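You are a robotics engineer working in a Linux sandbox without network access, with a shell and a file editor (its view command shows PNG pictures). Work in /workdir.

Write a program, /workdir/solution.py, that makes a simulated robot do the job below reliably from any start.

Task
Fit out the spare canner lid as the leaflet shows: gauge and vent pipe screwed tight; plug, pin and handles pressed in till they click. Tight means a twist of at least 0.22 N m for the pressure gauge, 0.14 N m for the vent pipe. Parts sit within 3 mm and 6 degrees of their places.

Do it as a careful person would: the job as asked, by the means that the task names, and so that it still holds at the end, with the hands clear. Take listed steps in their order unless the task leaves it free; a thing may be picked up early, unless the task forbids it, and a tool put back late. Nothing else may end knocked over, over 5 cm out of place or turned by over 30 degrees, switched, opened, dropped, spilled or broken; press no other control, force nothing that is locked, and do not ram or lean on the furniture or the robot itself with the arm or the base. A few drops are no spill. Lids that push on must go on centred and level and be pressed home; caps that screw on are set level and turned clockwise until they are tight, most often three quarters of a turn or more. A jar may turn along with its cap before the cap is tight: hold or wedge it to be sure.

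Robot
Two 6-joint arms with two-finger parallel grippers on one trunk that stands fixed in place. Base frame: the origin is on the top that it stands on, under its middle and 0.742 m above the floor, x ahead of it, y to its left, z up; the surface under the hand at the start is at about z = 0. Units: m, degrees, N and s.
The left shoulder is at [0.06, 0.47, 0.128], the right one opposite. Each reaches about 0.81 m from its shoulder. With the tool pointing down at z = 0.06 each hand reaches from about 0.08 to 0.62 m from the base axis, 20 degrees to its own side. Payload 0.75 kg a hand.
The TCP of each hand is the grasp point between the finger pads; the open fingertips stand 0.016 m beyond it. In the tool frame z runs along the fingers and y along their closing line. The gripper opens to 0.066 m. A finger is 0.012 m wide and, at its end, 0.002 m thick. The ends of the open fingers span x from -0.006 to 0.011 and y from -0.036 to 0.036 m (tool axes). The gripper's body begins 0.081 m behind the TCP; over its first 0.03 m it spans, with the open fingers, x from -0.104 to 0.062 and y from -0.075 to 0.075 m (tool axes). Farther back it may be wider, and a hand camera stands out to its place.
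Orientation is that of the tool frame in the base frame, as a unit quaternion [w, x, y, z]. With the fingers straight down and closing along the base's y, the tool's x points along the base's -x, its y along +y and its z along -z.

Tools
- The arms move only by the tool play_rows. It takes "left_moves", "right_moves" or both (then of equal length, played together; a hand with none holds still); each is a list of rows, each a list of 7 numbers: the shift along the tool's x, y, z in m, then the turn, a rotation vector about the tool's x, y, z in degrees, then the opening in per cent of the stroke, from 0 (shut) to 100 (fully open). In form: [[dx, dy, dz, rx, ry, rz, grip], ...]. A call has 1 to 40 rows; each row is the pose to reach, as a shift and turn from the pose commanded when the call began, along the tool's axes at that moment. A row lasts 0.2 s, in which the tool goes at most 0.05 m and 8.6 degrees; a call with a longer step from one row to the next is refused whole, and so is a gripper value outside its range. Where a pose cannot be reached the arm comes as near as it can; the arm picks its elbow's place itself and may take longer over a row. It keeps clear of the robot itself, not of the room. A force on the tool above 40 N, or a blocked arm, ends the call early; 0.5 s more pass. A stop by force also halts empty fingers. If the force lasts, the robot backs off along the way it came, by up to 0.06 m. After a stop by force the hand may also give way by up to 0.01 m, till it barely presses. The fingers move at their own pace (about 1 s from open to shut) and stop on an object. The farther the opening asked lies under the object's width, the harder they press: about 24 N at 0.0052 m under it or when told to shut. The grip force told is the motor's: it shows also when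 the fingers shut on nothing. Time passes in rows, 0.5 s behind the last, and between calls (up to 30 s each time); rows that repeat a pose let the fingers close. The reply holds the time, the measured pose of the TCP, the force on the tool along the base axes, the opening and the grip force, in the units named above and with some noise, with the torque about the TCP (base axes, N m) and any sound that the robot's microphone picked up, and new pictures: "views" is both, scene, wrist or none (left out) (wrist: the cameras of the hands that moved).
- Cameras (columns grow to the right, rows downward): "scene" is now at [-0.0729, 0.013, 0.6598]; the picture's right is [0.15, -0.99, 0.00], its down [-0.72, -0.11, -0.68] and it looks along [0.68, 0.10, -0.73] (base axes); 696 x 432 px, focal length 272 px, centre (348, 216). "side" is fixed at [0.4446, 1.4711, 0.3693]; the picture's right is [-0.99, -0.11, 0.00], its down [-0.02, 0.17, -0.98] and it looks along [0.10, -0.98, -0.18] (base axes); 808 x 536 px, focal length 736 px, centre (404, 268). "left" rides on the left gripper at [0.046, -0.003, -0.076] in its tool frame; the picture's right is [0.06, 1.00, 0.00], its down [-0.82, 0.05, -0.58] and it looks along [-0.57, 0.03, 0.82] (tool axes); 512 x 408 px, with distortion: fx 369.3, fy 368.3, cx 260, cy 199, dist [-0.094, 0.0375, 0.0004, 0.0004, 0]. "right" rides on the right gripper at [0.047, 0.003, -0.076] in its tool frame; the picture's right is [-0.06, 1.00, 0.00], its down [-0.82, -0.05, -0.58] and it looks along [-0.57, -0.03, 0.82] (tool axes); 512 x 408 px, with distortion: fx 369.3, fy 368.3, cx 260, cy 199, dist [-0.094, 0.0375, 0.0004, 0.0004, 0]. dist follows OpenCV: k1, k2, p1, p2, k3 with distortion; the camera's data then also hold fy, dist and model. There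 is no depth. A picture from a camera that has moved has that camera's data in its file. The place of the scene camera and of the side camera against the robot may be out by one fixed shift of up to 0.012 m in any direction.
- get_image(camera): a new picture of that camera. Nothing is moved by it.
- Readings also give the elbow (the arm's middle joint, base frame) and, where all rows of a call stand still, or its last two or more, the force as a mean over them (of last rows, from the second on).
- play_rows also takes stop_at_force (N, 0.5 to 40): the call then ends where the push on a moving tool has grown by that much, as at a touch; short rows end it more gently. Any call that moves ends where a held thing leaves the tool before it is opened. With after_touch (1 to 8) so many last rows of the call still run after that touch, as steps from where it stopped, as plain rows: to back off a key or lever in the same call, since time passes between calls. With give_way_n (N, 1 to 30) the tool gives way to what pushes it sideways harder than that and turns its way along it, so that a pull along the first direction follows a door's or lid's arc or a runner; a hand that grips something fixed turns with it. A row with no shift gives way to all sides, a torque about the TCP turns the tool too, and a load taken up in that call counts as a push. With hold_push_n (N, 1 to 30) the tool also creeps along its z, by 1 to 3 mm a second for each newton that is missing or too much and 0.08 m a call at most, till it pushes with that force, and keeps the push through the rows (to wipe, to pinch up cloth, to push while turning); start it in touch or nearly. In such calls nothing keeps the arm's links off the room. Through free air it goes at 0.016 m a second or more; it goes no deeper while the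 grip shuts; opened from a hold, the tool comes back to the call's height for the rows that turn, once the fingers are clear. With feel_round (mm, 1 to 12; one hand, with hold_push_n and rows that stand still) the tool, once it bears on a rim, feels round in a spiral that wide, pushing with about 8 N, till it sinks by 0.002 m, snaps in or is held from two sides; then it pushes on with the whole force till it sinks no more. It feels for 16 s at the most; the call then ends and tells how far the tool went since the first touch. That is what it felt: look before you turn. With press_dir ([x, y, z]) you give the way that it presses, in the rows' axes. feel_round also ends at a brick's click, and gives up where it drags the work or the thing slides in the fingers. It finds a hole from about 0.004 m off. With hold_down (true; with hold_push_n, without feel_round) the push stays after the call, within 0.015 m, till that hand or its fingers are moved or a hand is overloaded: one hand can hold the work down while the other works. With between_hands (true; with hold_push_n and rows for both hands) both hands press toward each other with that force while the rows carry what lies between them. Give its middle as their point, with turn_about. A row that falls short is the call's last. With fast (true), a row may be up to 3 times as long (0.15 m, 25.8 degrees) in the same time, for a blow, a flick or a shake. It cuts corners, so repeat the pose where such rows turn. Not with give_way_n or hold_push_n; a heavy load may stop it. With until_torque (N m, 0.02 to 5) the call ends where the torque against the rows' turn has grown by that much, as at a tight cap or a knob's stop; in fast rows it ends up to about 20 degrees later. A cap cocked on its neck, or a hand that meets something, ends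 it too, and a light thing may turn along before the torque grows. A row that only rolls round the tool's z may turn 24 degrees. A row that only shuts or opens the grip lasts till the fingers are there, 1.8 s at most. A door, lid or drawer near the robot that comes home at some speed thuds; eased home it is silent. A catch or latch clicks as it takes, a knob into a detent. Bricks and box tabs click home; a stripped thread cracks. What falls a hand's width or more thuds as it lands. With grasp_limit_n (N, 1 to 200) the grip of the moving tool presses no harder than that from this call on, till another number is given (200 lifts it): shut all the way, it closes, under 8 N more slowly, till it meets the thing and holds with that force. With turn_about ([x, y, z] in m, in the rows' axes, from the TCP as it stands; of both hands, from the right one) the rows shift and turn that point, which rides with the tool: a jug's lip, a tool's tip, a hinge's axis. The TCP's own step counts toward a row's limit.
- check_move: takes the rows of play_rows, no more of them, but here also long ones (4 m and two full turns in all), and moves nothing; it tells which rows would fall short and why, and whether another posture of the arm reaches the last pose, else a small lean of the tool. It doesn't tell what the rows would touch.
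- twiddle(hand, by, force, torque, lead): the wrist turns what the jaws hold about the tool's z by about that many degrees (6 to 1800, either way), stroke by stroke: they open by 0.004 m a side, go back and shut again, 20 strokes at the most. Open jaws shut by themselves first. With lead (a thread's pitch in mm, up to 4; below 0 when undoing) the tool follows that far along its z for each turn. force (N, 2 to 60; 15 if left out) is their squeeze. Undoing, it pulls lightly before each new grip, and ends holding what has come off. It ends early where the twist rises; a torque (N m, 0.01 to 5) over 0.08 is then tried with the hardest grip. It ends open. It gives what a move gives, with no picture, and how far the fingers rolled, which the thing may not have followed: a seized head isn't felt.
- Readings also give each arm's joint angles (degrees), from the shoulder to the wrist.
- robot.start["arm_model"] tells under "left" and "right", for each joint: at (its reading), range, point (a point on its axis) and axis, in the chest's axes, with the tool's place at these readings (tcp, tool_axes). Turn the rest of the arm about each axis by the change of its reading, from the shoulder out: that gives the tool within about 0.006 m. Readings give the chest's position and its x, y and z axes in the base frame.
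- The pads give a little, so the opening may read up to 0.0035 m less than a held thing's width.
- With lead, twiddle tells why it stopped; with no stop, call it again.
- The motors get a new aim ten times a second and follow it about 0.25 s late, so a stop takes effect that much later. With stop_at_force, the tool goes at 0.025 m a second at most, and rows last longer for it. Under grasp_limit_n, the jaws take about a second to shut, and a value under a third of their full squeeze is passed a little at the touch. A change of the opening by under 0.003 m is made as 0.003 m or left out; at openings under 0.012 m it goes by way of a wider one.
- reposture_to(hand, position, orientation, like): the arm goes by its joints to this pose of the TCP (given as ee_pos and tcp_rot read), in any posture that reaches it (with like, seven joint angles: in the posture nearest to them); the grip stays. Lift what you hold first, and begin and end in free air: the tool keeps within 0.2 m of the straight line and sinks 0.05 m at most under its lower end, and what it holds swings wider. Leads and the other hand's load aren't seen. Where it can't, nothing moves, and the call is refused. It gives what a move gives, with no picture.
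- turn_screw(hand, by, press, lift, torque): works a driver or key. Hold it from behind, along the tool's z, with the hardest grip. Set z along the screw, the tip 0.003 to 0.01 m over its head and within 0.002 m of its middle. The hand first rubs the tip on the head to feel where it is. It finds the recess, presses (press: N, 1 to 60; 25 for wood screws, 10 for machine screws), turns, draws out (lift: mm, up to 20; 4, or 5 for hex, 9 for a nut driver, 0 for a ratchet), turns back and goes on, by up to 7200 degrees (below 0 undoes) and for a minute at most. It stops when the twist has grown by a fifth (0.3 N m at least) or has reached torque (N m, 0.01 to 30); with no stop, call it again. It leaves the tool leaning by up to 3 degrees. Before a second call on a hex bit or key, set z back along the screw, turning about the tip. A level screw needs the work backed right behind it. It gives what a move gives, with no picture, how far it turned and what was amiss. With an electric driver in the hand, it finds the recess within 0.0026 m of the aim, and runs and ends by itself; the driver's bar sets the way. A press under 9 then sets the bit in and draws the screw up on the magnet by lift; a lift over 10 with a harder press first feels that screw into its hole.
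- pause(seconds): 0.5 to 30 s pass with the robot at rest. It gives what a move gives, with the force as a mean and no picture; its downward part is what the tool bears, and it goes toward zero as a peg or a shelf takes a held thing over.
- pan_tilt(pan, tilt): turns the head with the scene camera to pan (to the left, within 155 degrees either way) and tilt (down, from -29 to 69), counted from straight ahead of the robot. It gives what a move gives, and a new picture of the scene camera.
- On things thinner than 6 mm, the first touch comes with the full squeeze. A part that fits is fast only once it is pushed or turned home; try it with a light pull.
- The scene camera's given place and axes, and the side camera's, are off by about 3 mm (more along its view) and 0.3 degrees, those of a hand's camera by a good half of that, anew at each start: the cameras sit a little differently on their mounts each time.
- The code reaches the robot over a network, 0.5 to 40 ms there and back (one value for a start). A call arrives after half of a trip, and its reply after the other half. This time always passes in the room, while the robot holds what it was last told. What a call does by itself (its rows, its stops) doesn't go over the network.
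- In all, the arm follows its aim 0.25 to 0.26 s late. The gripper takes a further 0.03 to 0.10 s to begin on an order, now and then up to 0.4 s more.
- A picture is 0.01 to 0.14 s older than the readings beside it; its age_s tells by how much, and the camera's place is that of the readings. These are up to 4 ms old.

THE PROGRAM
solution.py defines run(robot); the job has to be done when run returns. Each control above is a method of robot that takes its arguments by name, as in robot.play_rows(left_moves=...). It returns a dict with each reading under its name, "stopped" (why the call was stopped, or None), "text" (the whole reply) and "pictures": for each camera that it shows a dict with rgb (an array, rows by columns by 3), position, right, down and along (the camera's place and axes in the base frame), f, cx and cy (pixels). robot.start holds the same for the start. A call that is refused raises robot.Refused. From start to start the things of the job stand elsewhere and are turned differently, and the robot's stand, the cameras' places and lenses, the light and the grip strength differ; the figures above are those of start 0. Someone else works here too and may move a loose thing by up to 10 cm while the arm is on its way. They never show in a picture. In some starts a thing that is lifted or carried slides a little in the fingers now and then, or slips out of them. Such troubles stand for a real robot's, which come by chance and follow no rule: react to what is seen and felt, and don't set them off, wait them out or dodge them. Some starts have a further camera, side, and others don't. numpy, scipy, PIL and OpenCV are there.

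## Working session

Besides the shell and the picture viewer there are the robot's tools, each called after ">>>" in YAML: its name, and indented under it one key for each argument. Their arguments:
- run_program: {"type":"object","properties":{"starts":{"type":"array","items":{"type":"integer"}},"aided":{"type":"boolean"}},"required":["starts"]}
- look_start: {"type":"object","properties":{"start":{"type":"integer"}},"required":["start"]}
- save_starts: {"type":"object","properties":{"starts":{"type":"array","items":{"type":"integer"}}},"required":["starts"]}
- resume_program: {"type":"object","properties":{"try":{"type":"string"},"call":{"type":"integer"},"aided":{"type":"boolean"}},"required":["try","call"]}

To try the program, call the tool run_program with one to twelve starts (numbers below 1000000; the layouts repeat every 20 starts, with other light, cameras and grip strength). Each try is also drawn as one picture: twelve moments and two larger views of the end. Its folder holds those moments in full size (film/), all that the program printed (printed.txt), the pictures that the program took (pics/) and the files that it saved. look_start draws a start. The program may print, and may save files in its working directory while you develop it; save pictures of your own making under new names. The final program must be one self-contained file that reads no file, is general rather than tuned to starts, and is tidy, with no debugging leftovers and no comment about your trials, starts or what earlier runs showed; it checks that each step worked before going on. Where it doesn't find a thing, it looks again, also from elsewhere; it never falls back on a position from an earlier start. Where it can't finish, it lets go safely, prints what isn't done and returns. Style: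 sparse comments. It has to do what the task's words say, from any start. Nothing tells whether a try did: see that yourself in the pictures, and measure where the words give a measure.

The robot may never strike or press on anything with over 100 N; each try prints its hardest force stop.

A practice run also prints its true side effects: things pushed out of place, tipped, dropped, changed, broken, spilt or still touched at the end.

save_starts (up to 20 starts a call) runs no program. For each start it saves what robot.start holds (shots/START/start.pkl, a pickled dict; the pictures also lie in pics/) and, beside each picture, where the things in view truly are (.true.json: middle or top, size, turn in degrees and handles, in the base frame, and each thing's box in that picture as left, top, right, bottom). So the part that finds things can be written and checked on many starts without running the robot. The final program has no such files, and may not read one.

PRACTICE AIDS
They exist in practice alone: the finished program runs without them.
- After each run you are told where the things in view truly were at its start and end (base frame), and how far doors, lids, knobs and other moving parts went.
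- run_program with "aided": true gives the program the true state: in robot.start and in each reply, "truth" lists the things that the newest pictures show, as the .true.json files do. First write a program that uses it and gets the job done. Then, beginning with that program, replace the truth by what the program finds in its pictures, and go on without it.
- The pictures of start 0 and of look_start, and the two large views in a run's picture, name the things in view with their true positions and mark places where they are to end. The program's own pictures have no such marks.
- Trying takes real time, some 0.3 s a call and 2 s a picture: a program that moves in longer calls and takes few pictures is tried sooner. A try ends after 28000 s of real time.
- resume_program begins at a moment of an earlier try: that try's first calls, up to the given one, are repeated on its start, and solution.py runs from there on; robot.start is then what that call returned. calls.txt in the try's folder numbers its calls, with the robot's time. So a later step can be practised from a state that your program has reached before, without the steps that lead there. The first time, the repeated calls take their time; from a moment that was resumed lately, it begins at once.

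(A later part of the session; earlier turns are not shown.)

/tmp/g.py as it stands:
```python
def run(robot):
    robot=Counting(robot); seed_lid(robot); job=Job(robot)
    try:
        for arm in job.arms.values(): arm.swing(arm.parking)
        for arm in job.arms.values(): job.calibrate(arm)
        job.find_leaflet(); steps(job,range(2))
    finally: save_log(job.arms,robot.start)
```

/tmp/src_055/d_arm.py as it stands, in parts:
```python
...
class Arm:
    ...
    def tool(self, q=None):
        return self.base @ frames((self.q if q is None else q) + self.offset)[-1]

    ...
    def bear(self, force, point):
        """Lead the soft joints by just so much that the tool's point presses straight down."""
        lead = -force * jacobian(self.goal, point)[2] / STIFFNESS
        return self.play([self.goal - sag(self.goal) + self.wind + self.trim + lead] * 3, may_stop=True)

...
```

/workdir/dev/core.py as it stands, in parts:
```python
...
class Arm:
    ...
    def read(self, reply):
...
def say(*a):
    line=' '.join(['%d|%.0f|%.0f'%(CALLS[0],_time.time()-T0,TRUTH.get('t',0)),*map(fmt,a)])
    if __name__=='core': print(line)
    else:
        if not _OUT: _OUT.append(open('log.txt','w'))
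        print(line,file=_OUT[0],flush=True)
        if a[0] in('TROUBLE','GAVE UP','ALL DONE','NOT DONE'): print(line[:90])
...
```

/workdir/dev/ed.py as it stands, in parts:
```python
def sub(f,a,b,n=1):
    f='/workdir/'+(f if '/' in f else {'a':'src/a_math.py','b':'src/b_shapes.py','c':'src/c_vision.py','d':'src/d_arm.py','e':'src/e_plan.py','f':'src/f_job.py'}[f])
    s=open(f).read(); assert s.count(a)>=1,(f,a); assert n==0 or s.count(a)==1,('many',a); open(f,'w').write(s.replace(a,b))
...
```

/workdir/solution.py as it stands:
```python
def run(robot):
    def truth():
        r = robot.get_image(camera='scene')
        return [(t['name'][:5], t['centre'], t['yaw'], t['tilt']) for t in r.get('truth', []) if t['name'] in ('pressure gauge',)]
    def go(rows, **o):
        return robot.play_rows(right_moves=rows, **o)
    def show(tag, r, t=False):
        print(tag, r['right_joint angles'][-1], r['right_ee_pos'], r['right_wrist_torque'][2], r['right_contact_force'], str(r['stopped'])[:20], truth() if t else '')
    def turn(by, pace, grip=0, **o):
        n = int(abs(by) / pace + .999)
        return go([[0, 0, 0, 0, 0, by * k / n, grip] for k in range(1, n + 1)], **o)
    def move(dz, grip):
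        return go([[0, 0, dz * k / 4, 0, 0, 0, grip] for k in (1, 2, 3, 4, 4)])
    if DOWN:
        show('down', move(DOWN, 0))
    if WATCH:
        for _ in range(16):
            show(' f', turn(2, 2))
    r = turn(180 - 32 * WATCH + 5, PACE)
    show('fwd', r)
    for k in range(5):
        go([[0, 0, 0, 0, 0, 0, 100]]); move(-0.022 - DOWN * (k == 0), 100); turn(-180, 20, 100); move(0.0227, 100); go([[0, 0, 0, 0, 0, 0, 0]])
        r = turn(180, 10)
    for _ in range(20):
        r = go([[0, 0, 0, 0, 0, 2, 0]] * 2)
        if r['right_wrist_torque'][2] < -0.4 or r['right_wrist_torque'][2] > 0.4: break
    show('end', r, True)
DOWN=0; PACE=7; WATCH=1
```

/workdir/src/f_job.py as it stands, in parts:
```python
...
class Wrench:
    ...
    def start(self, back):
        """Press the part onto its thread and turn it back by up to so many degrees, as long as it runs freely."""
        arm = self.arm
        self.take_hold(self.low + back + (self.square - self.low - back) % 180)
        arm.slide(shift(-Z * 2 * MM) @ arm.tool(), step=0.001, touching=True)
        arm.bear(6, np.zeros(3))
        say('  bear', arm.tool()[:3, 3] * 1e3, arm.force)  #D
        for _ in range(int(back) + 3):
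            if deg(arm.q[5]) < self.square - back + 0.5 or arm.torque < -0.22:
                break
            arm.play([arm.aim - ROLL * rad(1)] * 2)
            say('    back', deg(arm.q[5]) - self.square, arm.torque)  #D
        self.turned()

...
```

>>> resume_program:
  try: "056_start171"
  call: 174
  aided: true

```text
start 171: the program ran to its end; ended at 487 s after 39 calls; force stops 0; side effects: cn gauge is still touched; picture: runs/064_start171/film.png
truly, at the start (base frame, m): gauge washer middle [0.445, -0.315, 0.022], turned -90.0 degrees; regulator weight middle [0.244, 0.402, 0.015], turned -179.0 degrees; weight ring middle [0.37, 0.23, 0.024], turned -90.0 degrees; weight ring middle [0.37, 0.315, 0.024], turned -90.0 degrees; pressure gauge middle [0.523, -0.137, 0.021], turned 63.0 degrees; vent pipe middle [0.482, 0.35, 0.026], turned 20.0 degrees; safety plug middle [0.411, -0.401, 0.01], turned -109.0 degrees; lock pin middle [0.467, -0.41, 0.007], turned -155.0 degrees; lid handle middle [0.255, 0.255, 0.023], turned -90.0 degrees; lid handle middle [0.2, -0.295, 0.023], turned -180.0 degrees; spare canner lid middle [0.345, -0.005, 0.042], turned -90.0 degrees; canner board middle [0.355, -0.005, 0.016], turned -90.0 degrees; canner leaflet middle [0.625, 0.215, 0.133], turned -90.0 degrees
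truly, at the end (base frame, m): gauge washer middle [0.344, -0.005, 0.058], turned -67.0 degrees; regulator weight middle [0.244, 0.402, 0.015], turned -179.0 degrees; weight ring middle [0.37, 0.23, 0.024], turned -90.0 degrees; weight ring middle [0.37, 0.315, 0.024], turned -90.0 degrees; pressure gauge middle [0.345, -0.005, 0.099], turned -86.0 degrees; vent pipe middle [0.485, 0.345, 0.026], turned -51.0 degrees; safety plug middle [0.411, -0.401, 0.01], turned -109.0 degrees; lock pin middle [0.467, -0.41, 0.007], turned -155.0 degrees; lid handle middle [0.255, 0.255, 0.023], turned -90.0 degrees; lid handle middle [0.2, -0.295, 0.023], turned -180.0 degrees; spare canner lid middle [0.345, -0.005, 0.042], turned -90.0 degrees; canner board middle [0.355, -0.005, 0.016], turned -90.0 degrees; canner leaflet middle [0.625, 0.215, 0.133], turned -90.0 degrees
fwd 132.9 [0.3434, -0.0069, 0.127] 0.09 [-4.1, -5.7, 0.0] None 
end 146.3 [0.3432, -0.0073, 0.1226] 0.48 [-2.0, -5.5, -0.7] None [('press', [0.345, -0.005, 0.099], -86.0, 0)]
```

```bash
cd /workdir && (cat /tmp/probe.py; echo "DOWN=0.003; PACE=7; WATCH=0") > solution.py
```

```text
(no output)
```

>>> resume_program:
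  try: "056_start171"
  call: 174
  aided: true

```text
start 171: the program ran to its end; ended at 489 s after 39 calls; force stops 0; side effects: cn gauge is still touched; picture: runs/065_start171/film.png
truly, at the start (base frame, m): gauge washer middle [0.445, -0.315, 0.022], turned -90.0 degrees; regulator weight middle [0.244, 0.402, 0.015], turned -179.0 degrees; weight ring middle [0.37, 0.23, 0.024], turned -90.0 degrees; weight ring middle [0.37, 0.315, 0.024], turned -90.0 degrees; pressure gauge middle [0.523, -0.137, 0.021], turned 63.0 degrees; vent pipe middle [0.482, 0.35, 0.026], turned 20.0 degrees; safety plug middle [0.411, -0.401, 0.01], turned -109.0 degrees; lock pin middle [0.467, -0.41, 0.007], turned -155.0 degrees; lid handle middle [0.255, 0.255, 0.023], turned -90.0 degrees; lid handle middle [0.2, -0.295, 0.023], turned -180.0 degrees; spare canner lid middle [0.345, -0.005, 0.042], turned -90.0 degrees; canner board middle [0.355, -0.005, 0.016], turned -90.0 degrees; canner leaflet middle [0.625, 0.215, 0.133], turned -90.0 degrees
truly, at the end (base frame, m): gauge washer middle [0.344, -0.005, 0.058], turned -67.0 degrees; regulator weight middle [0.244, 0.402, 0.015], turned -179.0 degrees; weight ring middle [0.37, 0.23, 0.024], turned -90.0 degrees; weight ring middle [0.37, 0.315, 0.024], turned -90.0 degrees; pressure gauge middle [0.345, -0.005, 0.099], turned -85.0 degrees; vent pipe middle [0.485, 0.345, 0.026], turned -51.0 degrees; safety plug middle [0.411, -0.401, 0.01], turned -109.0 degrees; lock pin middle [0.467, -0.41, 0.007], turned -155.0 degrees; lid handle middle [0.255, 0.255, 0.023], turned -90.0 degrees; lid handle middle [0.2, -0.295, 0.023], turned -180.0 degrees; spare canner lid middle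 [0.345, -0.005, 0.042], turned -90.0 degrees; canner board middle [0.355, -0.005, 0.016], turned -90.0 degrees; canner leaflet middle [0.625, 0.215, 0.133], turned -90.0 degrees
down -50.9 [0.3431, -0.0061, 0.1278] -0.04 [3.8, 5.3, 8.0] None 
fwd 133.0 [0.3436, -0.0067, 0.1269] 0.09 [1.6, 1.4, 2.8] None 
end 144.8 [0.3435, -0.0075, 0.1247] 0.41 [-4.8, -9.8, 0.1] None [('press', [0.345, -0.005, 0.099], -85.0, 0)]
```

```bash
cd /workdir && (cat /tmp/probe.py; echo "DOWN=0; PACE=7; WATCH=1") > solution.py
```

```text
(no output)
```

>>> resume_program:
  try: "056_start171"
  call: 174
  aided: true

```text
start 171: the program ran to its end; ended at 498 s after 54 calls; force stops 0; side effects: cn gauge is still touched; picture: runs/066_start171/film.png
truly, at the start (base frame, m): gauge washer middle [0.445, -0.315, 0.022], turned -90.0 degrees; regulator weight middle [0.244, 0.402, 0.015], turned -179.0 degrees; weight ring middle [0.37, 0.23, 0.024], turned -90.0 degrees; weight ring middle [0.37, 0.315, 0.024], turned -90.0 degrees; pressure gauge middle [0.523, -0.137, 0.021], turned 63.0 degrees; vent pipe middle [0.482, 0.35, 0.026], turned 20.0 degrees; safety plug middle [0.411, -0.401, 0.01], turned -109.0 degrees; lock pin middle [0.467, -0.41, 0.007], turned -155.0 degrees; lid handle middle [0.255, 0.255, 0.023], turned -90.0 degrees; lid handle middle [0.2, -0.295, 0.023], turned -180.0 degrees; spare canner lid middle [0.345, -0.005, 0.042], turned -90.0 degrees; canner board middle [0.355, -0.005, 0.016], turned -90.0 degrees; canner leaflet middle [0.625, 0.215, 0.133], turned -90.0 degrees
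truly, at the end (base frame, m): gauge washer middle [0.344, -0.005, 0.058], turned -67.0 degrees; regulator weight middle [0.244, 0.402, 0.015], turned -179.0 degrees; weight ring middle [0.37, 0.23, 0.024], turned -90.0 degrees; weight ring middle [0.37, 0.315, 0.024], turned -90.0 degrees; pressure gauge middle [0.345, -0.005, 0.099], turned -85.0 degrees; vent pipe middle [0.485, 0.345, 0.026], turned -51.0 degrees; safety plug middle [0.411, -0.401, 0.01], turned -109.0 degrees; lock pin middle [0.467, -0.41, 0.007], turned -155.0 degrees; lid handle middle [0.255, 0.255, 0.023], turned -90.0 degrees; lid handle middle [0.2, -0.295, 0.023], turned -180.0 degrees; spare canner lid middle [0.345, -0.005, 0.042], turned -90.0 degrees; canner board middle [0.355, -0.005, 0.016], turned -90.0 degrees; canner leaflet middle [0.625, 0.215, 0.133], turned -90.0 degrees
 f -49.7 [0.3429, -0.0066, 0.1282] 0.06 [-4.2, -6.8, 0.7] None 
 f -47.8 [0.343, -0.006, 0.1284] 0.06 [3.4, 3.3, 0.5] None 
 f -45.9 [0.3431, -0.006, 0.1278] 0.1 [3.8, 4.8, 2.2] None 
 f -43.8 [0.3432, -0.0061, 0.1278] 0.06 [2.6, 2.3, 0.7] None 
 f -41.8 [0.3432, -0.0062, 0.1278] 0.08 [2.4, 2.6, 1.7] None 
 f -39.9 [0.3433, -0.0062, 0.1278] 0.05 [1.8, 2.8, 2.1] None 
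 f -37.6 [0.3432, -0.0063, 0.1278] 0.07 [1.2, 0.3, 0.8] None 
 f -35.9 [0.3434, -0.0063, 0.1277] 0.12 [3.5, 5.5, 3.3] None 
 f -33.8 [0.3434, -0.0063, 0.1277] 0.14 [1.3, 1.5, 0.7] None 
 f -31.9 [0.3434, -0.0063, 0.1277] 0.08 [1.8, 1.8, -0.2] None 
 f -29.8 [0.3434, -0.0063, 0.1277] 0.11 [1.6, 1.2, 0.6] None 
 f -27.7 [0.3434, -0.0063, 0.1276] 0.13 [1.8, 0.9, 0.1] None 
 f -25.8 [0.3434, -0.0063, 0.1276] 0.09 [2.5, 1.9, -0.5] None 
 f -23.8 [0.3434, -0.0063, 0.1276] 0.1 [1.5, 1.0, -0.5] None 
 f -21.5 [0.3434, -0.0063, 0.1276] 0.1 [1.8, 1.3, 0.7] None 
 f -19.5 [0.3434, -0.0063, 0.1276] 0.12 [1.8, 0.4, 1.5] None 
fwd 133.1 [0.3434, -0.0066, 0.1271] 0.1 [-4.3, -8.0, -0.9] None 
end 144.7 [0.3433, -0.0075, 0.1232] 0.42 [-1.7, -4.9, -0.2] None [('press', [0.345, -0.005, 0.099], -85.0, 0)]
```

```bash
cd /workdir && cat > /tmp/probe.py <<'E'
def run(robot):
    def truth():
        r = robot.get_image(camera='scene')
        return [(t['name'][:5], t['yaw']) for t in r.get('truth', []) if t['name'] in ('pressure gauge', 'spare canner lid')]
    def go(rows, **o):
        return robot.play_rows(right_moves=rows, **o)
    def show(tag, r, t=False):
        print(tag, r['right_joint angles'][-1], r['right_wrist_torque'][2], str(r['stopped'])[:60], r.get('heard') or '', truth() if t else '')
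    def turn(by, pace, grip=0, **o):
        n = int(abs(by) / pace + .999)
        return go([[0, 0, 0, 0, 0, by * k / n, grip] for k in range(1, n + 1)], **o)
    r = robot.start
    show('start', r, True)
    if MODE == 0:
        show('fwd', turn(138 - r['right_joint angles'][-1], 7), True)
        for _ in range(14):
            show(' s', go([[0, 0, 0, 0, 0, 2, 0]] * 2), True)
    else:
        r = turn(168 - r['right_joint angles'][-1], PACE, until_torque=0.29)
        show('fwd', r, True); print(r['text'][:300])
        for _ in range(3):
            show(' s', go([[0, 0, 0, 0, 0, 2, 0]] * 2), True)
E
(cat /tmp/probe.py; echo "MODE=0") > solution.py
```

```text
(no output)
```

>>> resume_program:
  try: "056_start171"
  call: 223
  aided: true

```text
start 171: the program ran to its end; ended at 527 s after 31 calls; force stops 0; side effects: cn gauge is still touched; picture: runs/067_start171/film.png
truly, at the start (base frame, m): gauge washer middle [0.445, -0.315, 0.022], turned -90.0 degrees; regulator weight middle [0.244, 0.402, 0.015], turned -179.0 degrees; weight ring middle [0.37, 0.23, 0.024], turned -90.0 degrees; weight ring middle [0.37, 0.315, 0.024], turned -90.0 degrees; pressure gauge middle [0.523, -0.137, 0.021], turned 63.0 degrees; vent pipe middle [0.482, 0.35, 0.026], turned 20.0 degrees; safety plug middle [0.411, -0.401, 0.01], turned -109.0 degrees; lock pin middle [0.467, -0.41, 0.007], turned -155.0 degrees; lid handle middle [0.255, 0.255, 0.023], turned -90.0 degrees; lid handle middle [0.2, -0.295, 0.023], turned -180.0 degrees; spare canner lid middle [0.345, -0.005, 0.042], turned -90.0 degrees; canner board middle [0.355, -0.005, 0.016], turned -90.0 degrees; canner leaflet middle [0.625, 0.215, 0.133], turned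 -90.0 degrees
truly, at the end (base frame, m): gauge washer middle [0.344, -0.005, 0.058], turned -68.0 degrees; regulator weight middle [0.244, 0.402, 0.015], turned -179.0 degrees; weight ring middle [0.37, 0.23, 0.024], turned -90.0 degrees; weight ring middle [0.37, 0.315, 0.024], turned -90.0 degrees; pressure gauge middle [0.345, -0.006, 0.099], turned -100.0 degrees; vent pipe middle [0.485, 0.345, 0.026], turned -51.0 degrees; safety plug middle [0.411, -0.401, 0.01], turned -109.0 degrees; lock pin middle [0.467, -0.41, 0.007], turned -155.0 degrees; lid handle middle [0.255, 0.255, 0.023], turned -90.0 degrees; lid handle middle [0.2, -0.295, 0.023], turned -180.0 degrees; spare canner lid middle [0.345, -0.006, 0.042], turned -90.0 degrees; canner board middle [0.355, -0.005, 0.016], turned -90.0 degrees; canner leaflet middle [0.625, 0.215, 0.133], turned -90.0 degrees
start -12.5 0.01 None  [('press', 72.0), ('spare', -90.0)]
fwd 137.3 0.08 None  [('press', -78.0), ('spare', -90.0)]
 s 139.3 0.11 None  [('press', -79.0), ('spare', -90.0)]
 s 141.3 0.07 None  [('press', -81.0), ('spare', -90.0)]
 s 143.3 0.13 None  [('press', -84.0), ('spare', -90.0)]
 s 145.4 0.1 None  [('press', -86.0), ('spare', -90.0)]
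 s 147.1 0.14 None  [('press', -87.0), ('spare', -90.0)]
 s 149.3 0.3 None  [('press', -89.0), ('spare', -90.0)]
 s 151.0 0.33 None  [('press', -91.0), ('spare', -90.0)]
 s 152.8 0.45 None  [('press', -93.0), ('spare', -90.0)]
 s 154.8 0.51 None  [('press', -94.0), ('spare', -90.0)]
 s 156.5 0.63 None  [('press', -95.0), ('spare', -90.0)]
 s 158.4 0.69 None  [('press', -97.0), ('spare', -90.0)]
 s 159.9 0.72 None  [('press', -98.0), ('spare', -90.0)]
 s 162.0 0.82 None  [('press', -100.0), ('spare', -90.0)]
 s 163.8 0.86 None  [('press', -100.0), ('spare', -90.0)]
```

```bash
cd /workdir && (cat /tmp/probe.py; echo "MODE=1; PACE=7") > solution.py
```

```text
(no output)
```

>>> resume_program:
  try: "056_start171"
  call: 223
  aided: true

```text
start 171: the program ran to its end; ended at 517 s after 9 calls; force stops 0; side effects: cn gauge is still touched; picture: runs/068_start171/film.png
truly, at the start (base frame, m): gauge washer middle [0.445, -0.315, 0.022], turned -90.0 degrees; regulator weight middle [0.244, 0.402, 0.015], turned -179.0 degrees; weight ring middle [0.37, 0.23, 0.024], turned -90.0 degrees; weight ring middle [0.37, 0.315, 0.024], turned -90.0 degrees; pressure gauge middle [0.523, -0.137, 0.021], turned 63.0 degrees; vent pipe middle [0.482, 0.35, 0.026], turned 20.0 degrees; safety plug middle [0.411, -0.401, 0.01], turned -109.0 degrees; lock pin middle [0.467, -0.41, 0.007], turned -155.0 degrees; lid handle middle [0.255, 0.255, 0.023], turned -90.0 degrees; lid handle middle [0.2, -0.295, 0.023], turned -180.0 degrees; spare canner lid middle [0.345, -0.005, 0.042], turned -90.0 degrees; canner board middle [0.355, -0.005, 0.016], turned -90.0 degrees; canner leaflet middle [0.625, 0.215, 0.133], turned -90.0 degrees
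truly, at the end (base frame, m): gauge washer middle [0.344, -0.005, 0.058], turned -67.0 degrees; regulator weight middle [0.244, 0.402, 0.015], turned -179.0 degrees; weight ring middle [0.37, 0.23, 0.024], turned -90.0 degrees; weight ring middle [0.37, 0.315, 0.024], turned -90.0 degrees; pressure gauge middle [0.345, -0.005, 0.099], turned -98.0 degrees; vent pipe middle [0.485, 0.345, 0.026], turned -51.0 degrees; safety plug middle [0.411, -0.401, 0.01], turned -109.0 degrees; lock pin middle [0.467, -0.41, 0.007], turned -155.0 degrees; lid handle middle [0.255, 0.255, 0.023], turned -90.0 degrees; lid handle middle [0.2, -0.295, 0.023], turned -180.0 degrees; spare canner lid middle [0.345, -0.005, 0.042], turned -90.0 degrees; canner board middle [0.355, -0.005, 0.016], turned -90.0 degrees; canner leaflet middle [0.625, 0.215, 0.133], turned -90.0 degrees
start -12.5 0.01 None  [('press', 72.0), ('spare', -90.0)]
fwd 156.6 -0.67 stopped in row 26 (right hand): the torque grew by the amoun  [('press', -98.0), ('spare', -90.0)]
time_s: 514.2
left_ee_pos: [0.2804, 0.4319, 0.3287]
left_tcp_rot: [0.042, 0.082, 0.996, -0.004]
left_contact_force: [0.6, 0.0, -0.8]
left_wrist_torque: [0.0, -0.01, -0.02]
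left_finger_gap: 0.066
left_grip_force: 0.1
left_joint angles: [9.8, -25.3, 0.0, 95.3, 0.0, 105.4, 0.4]
left_elbow: [-0.013, 0.4
 s 156.5 0.17 None  [('press', -98.0), ('spare', -90.0)]
 s 158.1 0.46 None  [('press', -98.0), ('spare', -90.0)]
 s 159.7 0.65 None  [('press', -98.0), ('spare', -90.0)]
```

```bash
cd /workdir && cat > /tmp/probe.py <<'E'
def run(robot):
    def truth():
        r = robot.get_image(camera='scene')
        return [(t['name'][:5], t['centre'], t['yaw'], t['tilt']) for t in r.get('truth', []) if t['name'] in ('pressure gauge',)]
    def go(rows, **o):
        return robot.play_rows(right_moves=rows, **o)
    def show(tag, r, t=False):
        print(tag, r['right_joint angles'][-1], r['right_ee_pos'], r['right_wrist_torque'][2], r['right_contact_force'], str(r['stopped'])[:20], truth() if t else '')
    def turn(by, pace, grip=0, **o):
        n = int(abs(by) / pace + .999)
        return go([[0, 0, 0, 0, 0, by * k / n, grip] for k in range(1, n + 1)], **o)
    def move(dz, grip):
        return go([[0, 0, dz * k / 4, 0, 0, 0, grip] for k in (1, 2, 3, 4, 4)])
    r = robot.start
    show('start', r, True)
    if FIRST:
        r = turn(168 - r['right_joint angles'][-1], 7, **FIRST)
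        show('first', r, True)
    for k in range(5):
        go([[0, 0, 0, 0, 0, 0, 100]]); move(-0.022, 100); turn(-180, 20, 100); move(0.0227, 100); go([[0, 0, 0, 0, 0, 0, 0]])
        r = turn(180 - 32 * (k == 4), 10)
    for _ in range(20):
        r = go([[0, 0, 0, 0, 0, 2, 0]] * 2)
        if r['right_wrist_torque'][2] > 0.4: break
    show('end', r, True)
E
(cat /tmp/probe.py; echo "FIRST=None") > solution.py
```

```text
(no output)
```

>>> resume_program:
  try: "056_start171"
  call: 175
  aided: true

```text
start 171: the program ran to its end; ended at 493 s after 52 calls; force stops 0; side effects: cn gauge is still touched; picture: runs/069_start171/film.png
truly, at the start (base frame, m): gauge washer middle [0.445, -0.315, 0.022], turned -90.0 degrees; regulator weight middle [0.244, 0.402, 0.015], turned -179.0 degrees; weight ring middle [0.37, 0.23, 0.024], turned -90.0 degrees; weight ring middle [0.37, 0.315, 0.024], turned -90.0 degrees; pressure gauge middle [0.523, -0.137, 0.021], turned 63.0 degrees; vent pipe middle [0.482, 0.35, 0.026], turned 20.0 degrees; safety plug middle [0.411, -0.401, 0.01], turned -109.0 degrees; lock pin middle [0.467, -0.41, 0.007], turned -155.0 degrees; lid handle middle [0.255, 0.255, 0.023], turned -90.0 degrees; lid handle middle [0.2, -0.295, 0.023], turned -180.0 degrees; spare canner lid middle [0.345, -0.005, 0.042], turned -90.0 degrees; canner board middle [0.355, -0.005, 0.016], turned -90.0 degrees; canner leaflet middle [0.625, 0.215, 0.133], turned -90.0 degrees
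truly, at the end (base frame, m): gauge washer middle [0.344, -0.005, 0.058], turned -67.0 degrees; regulator weight middle [0.244, 0.402, 0.015], turned -179.0 degrees; weight ring middle [0.37, 0.23, 0.024], turned -90.0 degrees; weight ring middle [0.37, 0.315, 0.024], turned -90.0 degrees; pressure gauge middle [0.345, -0.005, 0.1], turned 49.0 degrees; vent pipe middle [0.485, 0.346, 0.026], turned -51.0 degrees; safety plug middle [0.411, -0.401, 0.01], turned -109.0 degrees; lock pin middle [0.467, -0.41, 0.007], turned -155.0 degrees; lid handle middle [0.255, 0.255, 0.023], turned -90.0 degrees; lid handle middle [0.2, -0.295, 0.023], turned -180.0 degrees; spare canner lid middle [0.345, -0.005, 0.042], turned -90.0 degrees; canner board middle [0.355, -0.005, 0.016], turned -90.0 degrees; canner leaflet middle [0.625, 0.215, 0.133], turned -90.0 degrees
start -51.8 [0.3429, -0.0066, 0.1283] -0.08 [-4.4, -6.1, 0.4] None [('press', [0.344, -0.005, 0.104], -68.0, 0)]
end 11.9 [0.343, -0.0065, 0.1217] 0.12 [1.4, 0.8, 0.7] None [('press', [0.345, -0.005, 0.1], 49.0, 0)]
```

```bash
cd /workdir && (cat /tmp/probe.py; echo "FIRST=dict(until_torque=0.29)") > solution.py
```

```text
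(no output)
```

>>> resume_program:
  try: "056_start171"
  call: 174
  aided: true

```text
start 171: the program ran to its end; ended at 487 s after 40 calls; force stops 0; side effects: cn gauge is still touched; picture: runs/070_start171/film.png
truly, at the start (base frame, m): gauge washer middle [0.445, -0.315, 0.022], turned -90.0 degrees; regulator weight middle [0.244, 0.402, 0.015], turned -179.0 degrees; weight ring middle [0.37, 0.23, 0.024], turned -90.0 degrees; weight ring middle [0.37, 0.315, 0.024], turned -90.0 degrees; pressure gauge middle [0.523, -0.137, 0.021], turned 63.0 degrees; vent pipe middle [0.482, 0.35, 0.026], turned 20.0 degrees; safety plug middle [0.411, -0.401, 0.01], turned -109.0 degrees; lock pin middle [0.467, -0.41, 0.007], turned -155.0 degrees; lid handle middle [0.255, 0.255, 0.023], turned -90.0 degrees; lid handle middle [0.2, -0.295, 0.023], turned -180.0 degrees; spare canner lid middle [0.345, -0.005, 0.042], turned -90.0 degrees; canner board middle [0.355, -0.005, 0.016], turned -90.0 degrees; canner leaflet middle [0.625, 0.215, 0.133], turned -90.0 degrees
truly, at the end (base frame, m): gauge washer middle [0.344, -0.005, 0.058], turned -67.0 degrees; regulator weight middle [0.244, 0.402, 0.015], turned -179.0 degrees; weight ring middle [0.37, 0.23, 0.024], turned -90.0 degrees; weight ring middle [0.37, 0.315, 0.024], turned -90.0 degrees; pressure gauge middle [0.345, -0.005, 0.099], turned -86.0 degrees; vent pipe middle [0.485, 0.345, 0.026], turned -51.0 degrees; safety plug middle [0.411, -0.401, 0.01], turned -109.0 degrees; lock pin middle [0.467, -0.41, 0.007], turned -155.0 degrees; lid handle middle [0.255, 0.255, 0.023], turned -90.0 degrees; lid handle middle [0.2, -0.295, 0.023], turned -180.0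 degrees; spare canner lid middle [0.345, -0.005, 0.042], turned -90.0 degrees; canner board middle [0.355, -0.005, 0.016], turned -90.0 degrees; canner leaflet middle [0.625, 0.215, 0.133], turned -90.0 degrees
start -50.8 [0.3433, -0.0061, 0.1281] -0.07 [1.0, 2.2, 0.4] None [('press', [0.345, -0.005, 0.104], -69.0, 0)]
first 166.7 [0.3433, -0.0069, 0.1269] 0.09 [-3.3, -4.4, 0.0] None [('press', [0.345, -0.005, 0.103], 73.0, 0)]
end 146.2 [0.3433, -0.0071, 0.1235] 0.48 [-3.1, -5.1, 0.1] None [('press', [0.345, -0.005, 0.099], -86.0, 0)]
```

```bash
cd /workdir && python3 - <<'E'
s=open('/tmp/probe.py').read()
s=s.replace("    if FIRST:\n","    if DOWN: show('down', move(DOWN, 0))\n    if SLOW: show('slow', turn(24, SLOW))\n    if FIRST:\n        r = robot.play_rows(right_moves=[[0]*7]) if SLOW else r\n").replace("move(-0.022, 100)","move(-0.022 - DOWN * (k == 0), 100)")
open('/tmp/probe.py','w').write(s)
E
(cat /tmp/probe.py; echo "FIRST=dict(until_torque=0.29); DOWN=0; SLOW=0") > solution.py
```

```text
(no output)
```

>>> resume_program:
  try: "056_start171"
  call: 175
  aided: true

```text
start 171: the program ran to its end; ended at 491 s after 43 calls; force stops 0; side effects: cn gauge is still touched; picture: runs/071_start171/film.png
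truly, at the start (base frame, m): gauge washer middle [0.445, -0.315, 0.022], turned -90.0 degrees; regulator weight middle [0.244, 0.402, 0.015], turned -179.0 degrees; weight ring middle [0.37, 0.23, 0.024], turned -90.0 degrees; weight ring middle [0.37, 0.315, 0.024], turned -90.0 degrees; pressure gauge middle [0.523, -0.137, 0.021], turned 63.0 degrees; vent pipe middle [0.482, 0.35, 0.026], turned 20.0 degrees; safety plug middle [0.411, -0.401, 0.01], turned -109.0 degrees; lock pin middle [0.467, -0.41, 0.007], turned -155.0 degrees; lid handle middle [0.255, 0.255, 0.023], turned -90.0 degrees; lid handle middle [0.2, -0.295, 0.023], turned -180.0 degrees; spare canner lid middle [0.345, -0.005, 0.042], turned -90.0 degrees; canner board middle [0.355, -0.005, 0.016], turned -90.0 degrees; canner leaflet middle [0.625, 0.215, 0.133], turned -90.0 degrees
truly, at the end (base frame, m): gauge washer middle [0.344, -0.005, 0.058], turned -67.0 degrees; regulator weight middle [0.244, 0.402, 0.015], turned -179.0 degrees; weight ring middle [0.37, 0.23, 0.024], turned -90.0 degrees; weight ring middle [0.37, 0.315, 0.024], turned -90.0 degrees; pressure gauge middle [0.345, -0.005, 0.099], turned -92.0 degrees; vent pipe middle [0.485, 0.345, 0.026], turned -51.0 degrees; safety plug middle [0.411, -0.401, 0.01], turned -109.0 degrees; lock pin middle [0.467, -0.41, 0.007], turned -155.0 degrees; lid handle middle [0.255, 0.255, 0.023], turned -90.0 degrees; lid handle middle [0.2, -0.295, 0.023], turned -180.0 degrees; spare canner lid middle [0.345, -0.005, 0.042], turned -90.0 degrees; canner board middle [0.355, -0.005, 0.016], turned -90.0 degrees; canner leaflet middle [0.625, 0.215, 0.133], turned -90.0 degrees
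start -51.8 [0.3429, -0.0066, 0.1283] -0.08 [-4.4, -6.1, 0.4] None [('press', [0.344, -0.005, 0.104], -68.0, 0)]
first 166.8 [0.3433, -0.0068, 0.127] 0.1 [1.8, 3.3, 1.5] None [('press', [0.345, -0.005, 0.103], 73.0, 0)]
end 152.2 [0.3432, -0.0064, 0.1225] 0.5 [-1.8, -4.3, -0.2] None [('press', [0.345, -0.005, 0.099], -92.0, 0)]
```

```bash
cd /workdir && (cat /tmp/probe.py; echo "FIRST=dict(until_torque=0.29); DOWN=0.003; SLOW=0") > solution.py
```

```text
(no output)
```

>>> resume_program:
  try: "056_start171"
  call: 175
  aided: true

```text
start 171: the program ran to its end; ended at 489 s after 40 calls; force stops 0; side effects: cn gauge is still touched; picture: runs/072_start171/film.png
truly, at the start (base frame, m): gauge washer middle [0.445, -0.315, 0.022], turned -90.0 degrees; regulator weight middle [0.244, 0.402, 0.015], turned -179.0 degrees; weight ring middle [0.37, 0.23, 0.024], turned -90.0 degrees; weight ring middle [0.37, 0.315, 0.024], turned -90.0 degrees; pressure gauge middle [0.523, -0.137, 0.021], turned 63.0 degrees; vent pipe middle [0.482, 0.35, 0.026], turned 20.0 degrees; safety plug middle [0.411, -0.401, 0.01], turned -109.0 degrees; lock pin middle [0.467, -0.41, 0.007], turned -155.0 degrees; lid handle middle [0.255, 0.255, 0.023], turned -90.0 degrees; lid handle middle [0.2, -0.295, 0.023], turned -180.0 degrees; spare canner lid middle [0.345, -0.005, 0.042], turned -90.0 degrees; canner board middle [0.355, -0.005, 0.016], turned -90.0 degrees; canner leaflet middle [0.625, 0.215, 0.133], turned -90.0 degrees
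truly, at the end (base frame, m): gauge washer middle [0.344, -0.005, 0.058], turned -67.0 degrees; regulator weight middle [0.244, 0.402, 0.015], turned -179.0 degrees; weight ring middle [0.37, 0.23, 0.024], turned -90.0 degrees; weight ring middle [0.37, 0.315, 0.024], turned -90.0 degrees; pressure gauge middle [0.345, -0.005, 0.099], turned -84.0 degrees; vent pipe middle [0.485, 0.345, 0.026], turned -51.0 degrees; safety plug middle [0.411, -0.401, 0.01], turned -109.0 degrees; lock pin middle [0.467, -0.41, 0.007], turned -155.0 degrees; lid handle middle [0.255, 0.255, 0.023], turned -90.0 degrees; lid handle middle [0.2, -0.295, 0.023], turned -180.0 degrees; spare canner lid middle [0.345, -0.005, 0.042], turned -90.0 degrees; canner board middle [0.355, -0.005, 0.016], turned -90.0 degrees; canner leaflet middle [0.625, 0.215, 0.133], turned -90.0 degrees
start -51.8 [0.3429, -0.0066, 0.1283] -0.08 [-4.4, -6.1, 0.4] None [('press', [0.344, -0.005, 0.104], -68.0, 0)]
down -51.8 [0.3431, -0.0061, 0.1283] -0.06 [-0.4, 0.4, 0.0] None 
first 167.0 [0.3434, -0.0067, 0.1268] 0.08 [-3.0, -5.3, -0.3] None [('press', [0.345, -0.005, 0.103], 73.0, 0)]
end 144.7 [0.3432, -0.0055, 0.1216] 0.42 [0.3, -1.3, -0.3] None [('press', [0.345, -0.005, 0.099], -84.0, 0)]
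```

```bash
cd /workdir && (cat /tmp/probe.py; echo "FIRST=dict(until_torque=0.29); DOWN=0; SLOW=1") > solution.py
```

```text
(no output)
```

>>> resume_program:
  try: "056_start171"
  call: 175
  aided: true

```text
start 171: the program ran to its end; ended at 494 s after 43 calls; force stops 0; side effects: cn gauge is still touched; picture: runs/073_start171/film.png
truly, at the start (base frame, m): gauge washer middle [0.445, -0.315, 0.022], turned -90.0 degrees; regulator weight middle [0.244, 0.402, 0.015], turned -179.0 degrees; weight ring middle [0.37, 0.23, 0.024], turned -90.0 degrees; weight ring middle [0.37, 0.315, 0.024], turned -90.0 degrees; pressure gauge middle [0.523, -0.137, 0.021], turned 63.0 degrees; vent pipe middle [0.482, 0.35, 0.026], turned 20.0 degrees; safety plug middle [0.411, -0.401, 0.01], turned -109.0 degrees; lock pin middle [0.467, -0.41, 0.007], turned -155.0 degrees; lid handle middle [0.255, 0.255, 0.023], turned -90.0 degrees; lid handle middle [0.2, -0.295, 0.023], turned -180.0 degrees; spare canner lid middle [0.345, -0.005, 0.042], turned -90.0 degrees; canner board middle [0.355, -0.005, 0.016], turned -90.0 degrees; canner leaflet middle [0.625, 0.215, 0.133], turned -90.0 degrees
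truly, at the end (base frame, m): gauge washer middle [0.344, -0.005, 0.058], turned -67.0 degrees; regulator weight middle [0.244, 0.402, 0.015], turned -179.0 degrees; weight ring middle [0.37, 0.23, 0.024], turned -90.0 degrees; weight ring middle [0.37, 0.315, 0.024], turned -90.0 degrees; pressure gauge middle [0.345, -0.005, 0.099], turned -89.0 degrees; vent pipe middle [0.485, 0.345, 0.026], turned -51.0 degrees; safety plug middle [0.411, -0.401, 0.01], turned -109.0 degrees; lock pin middle [0.467, -0.41, 0.007], turned -155.0 degrees; lid handle middle [0.255, 0.255, 0.023], turned -90.0 degrees; lid handle middle [0.2, -0.295, 0.023], turned -180.0 degrees; spare canner lid middle [0.345, -0.005, 0.042], turned -90.0 degrees; canner board middle [0.355, -0.005, 0.016], turned -90.0 degrees; canner leaflet middle [0.625, 0.215, 0.133], turned -90.0 degrees
start -51.8 [0.3429, -0.0066, 0.1283] -0.08 [-4.4, -6.1, 0.4] None [('press', [0.344, -0.005, 0.104], -68.0, 0)]
slow -28.8 [0.3433, -0.0064, 0.1278] 0.1 [-4.4, -6.3, 0.0] None 
first 167.9 [0.3433, -0.0068, 0.1271] 0.09 [3.1, 2.0, 1.2] None [('press', [0.345, -0.005, 0.103], 72.0, 0)]
end 149.3 [0.3433, -0.0075, 0.1224] 0.47 [4.5, 4.7, 5.5] None [('press', [0.345, -0.005, 0.099], -89.0, 0)]
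```

```bash
cd /workdir && PYTHONPATH=dev python3 - <<'E'
p='src/f_job.py'
s=open(p).read()
old="""        arm.bear(6, np.zeros(3))
        say('  bear'"""
new="""        for force in (6, 10, 14):
            if arm.bear(force, np.zeros(3)) or arm.force[2] > 8:
                break
        say('  bear'"""
assert s.count(old)==1
s=s.replace(old,new).replace("say('  bear', arm.tool()[:3, 3] * 1e3, arm.force)","say('  bear', arm.tool()[:3, 3] * 1e3, arm.force, force)")
open(p,'w').write(s)
E
grep -n "def feel" -A32 src/d_arm.py; dev/mk.sh dev/main.py /tmp/g.py
```

```text
259:    def feel(self):
260-        """Feel round for a hole. The robot's aim wanders meanwhile, and only a stop brings it back."""
261-        if not self.push(8, feel_round=4):
262-            self.play([self.aim + rad([0, 0.8, 0, 0, 0, 0])], may_stop=True, stop_at_force=0.5)
263-        self.push(1)
264-
265-    def look(self):
266-        self.play([self.aim], views='wrist')
267-        return View(self, self.reply['pictures'][self.side])
268-
269-    def fingers(self, opening):
270-        if opening != self.opening:
271-            self.opening = opening
272-            self.play([self.aim] * 2, may_stop=True, grasp_limit_n=200)
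273-
274-    def holds(self):
275-        return self.opening == 0 and self.gap > 3 * MM
276-
277-    def aimed_at(self, point, yaw, pitch, distance):
278-        """The tool pose from which the camera has a point in the clear part of its picture."""
279-        T = facing(yaw, pitch)
280-        camera = T @ self.mount
281-        return shift(point - unit(camera[:3, 2] - 0.12 * camera[:3, 1]) * distance - camera[:3, 3]) @ T
282-
283-
```

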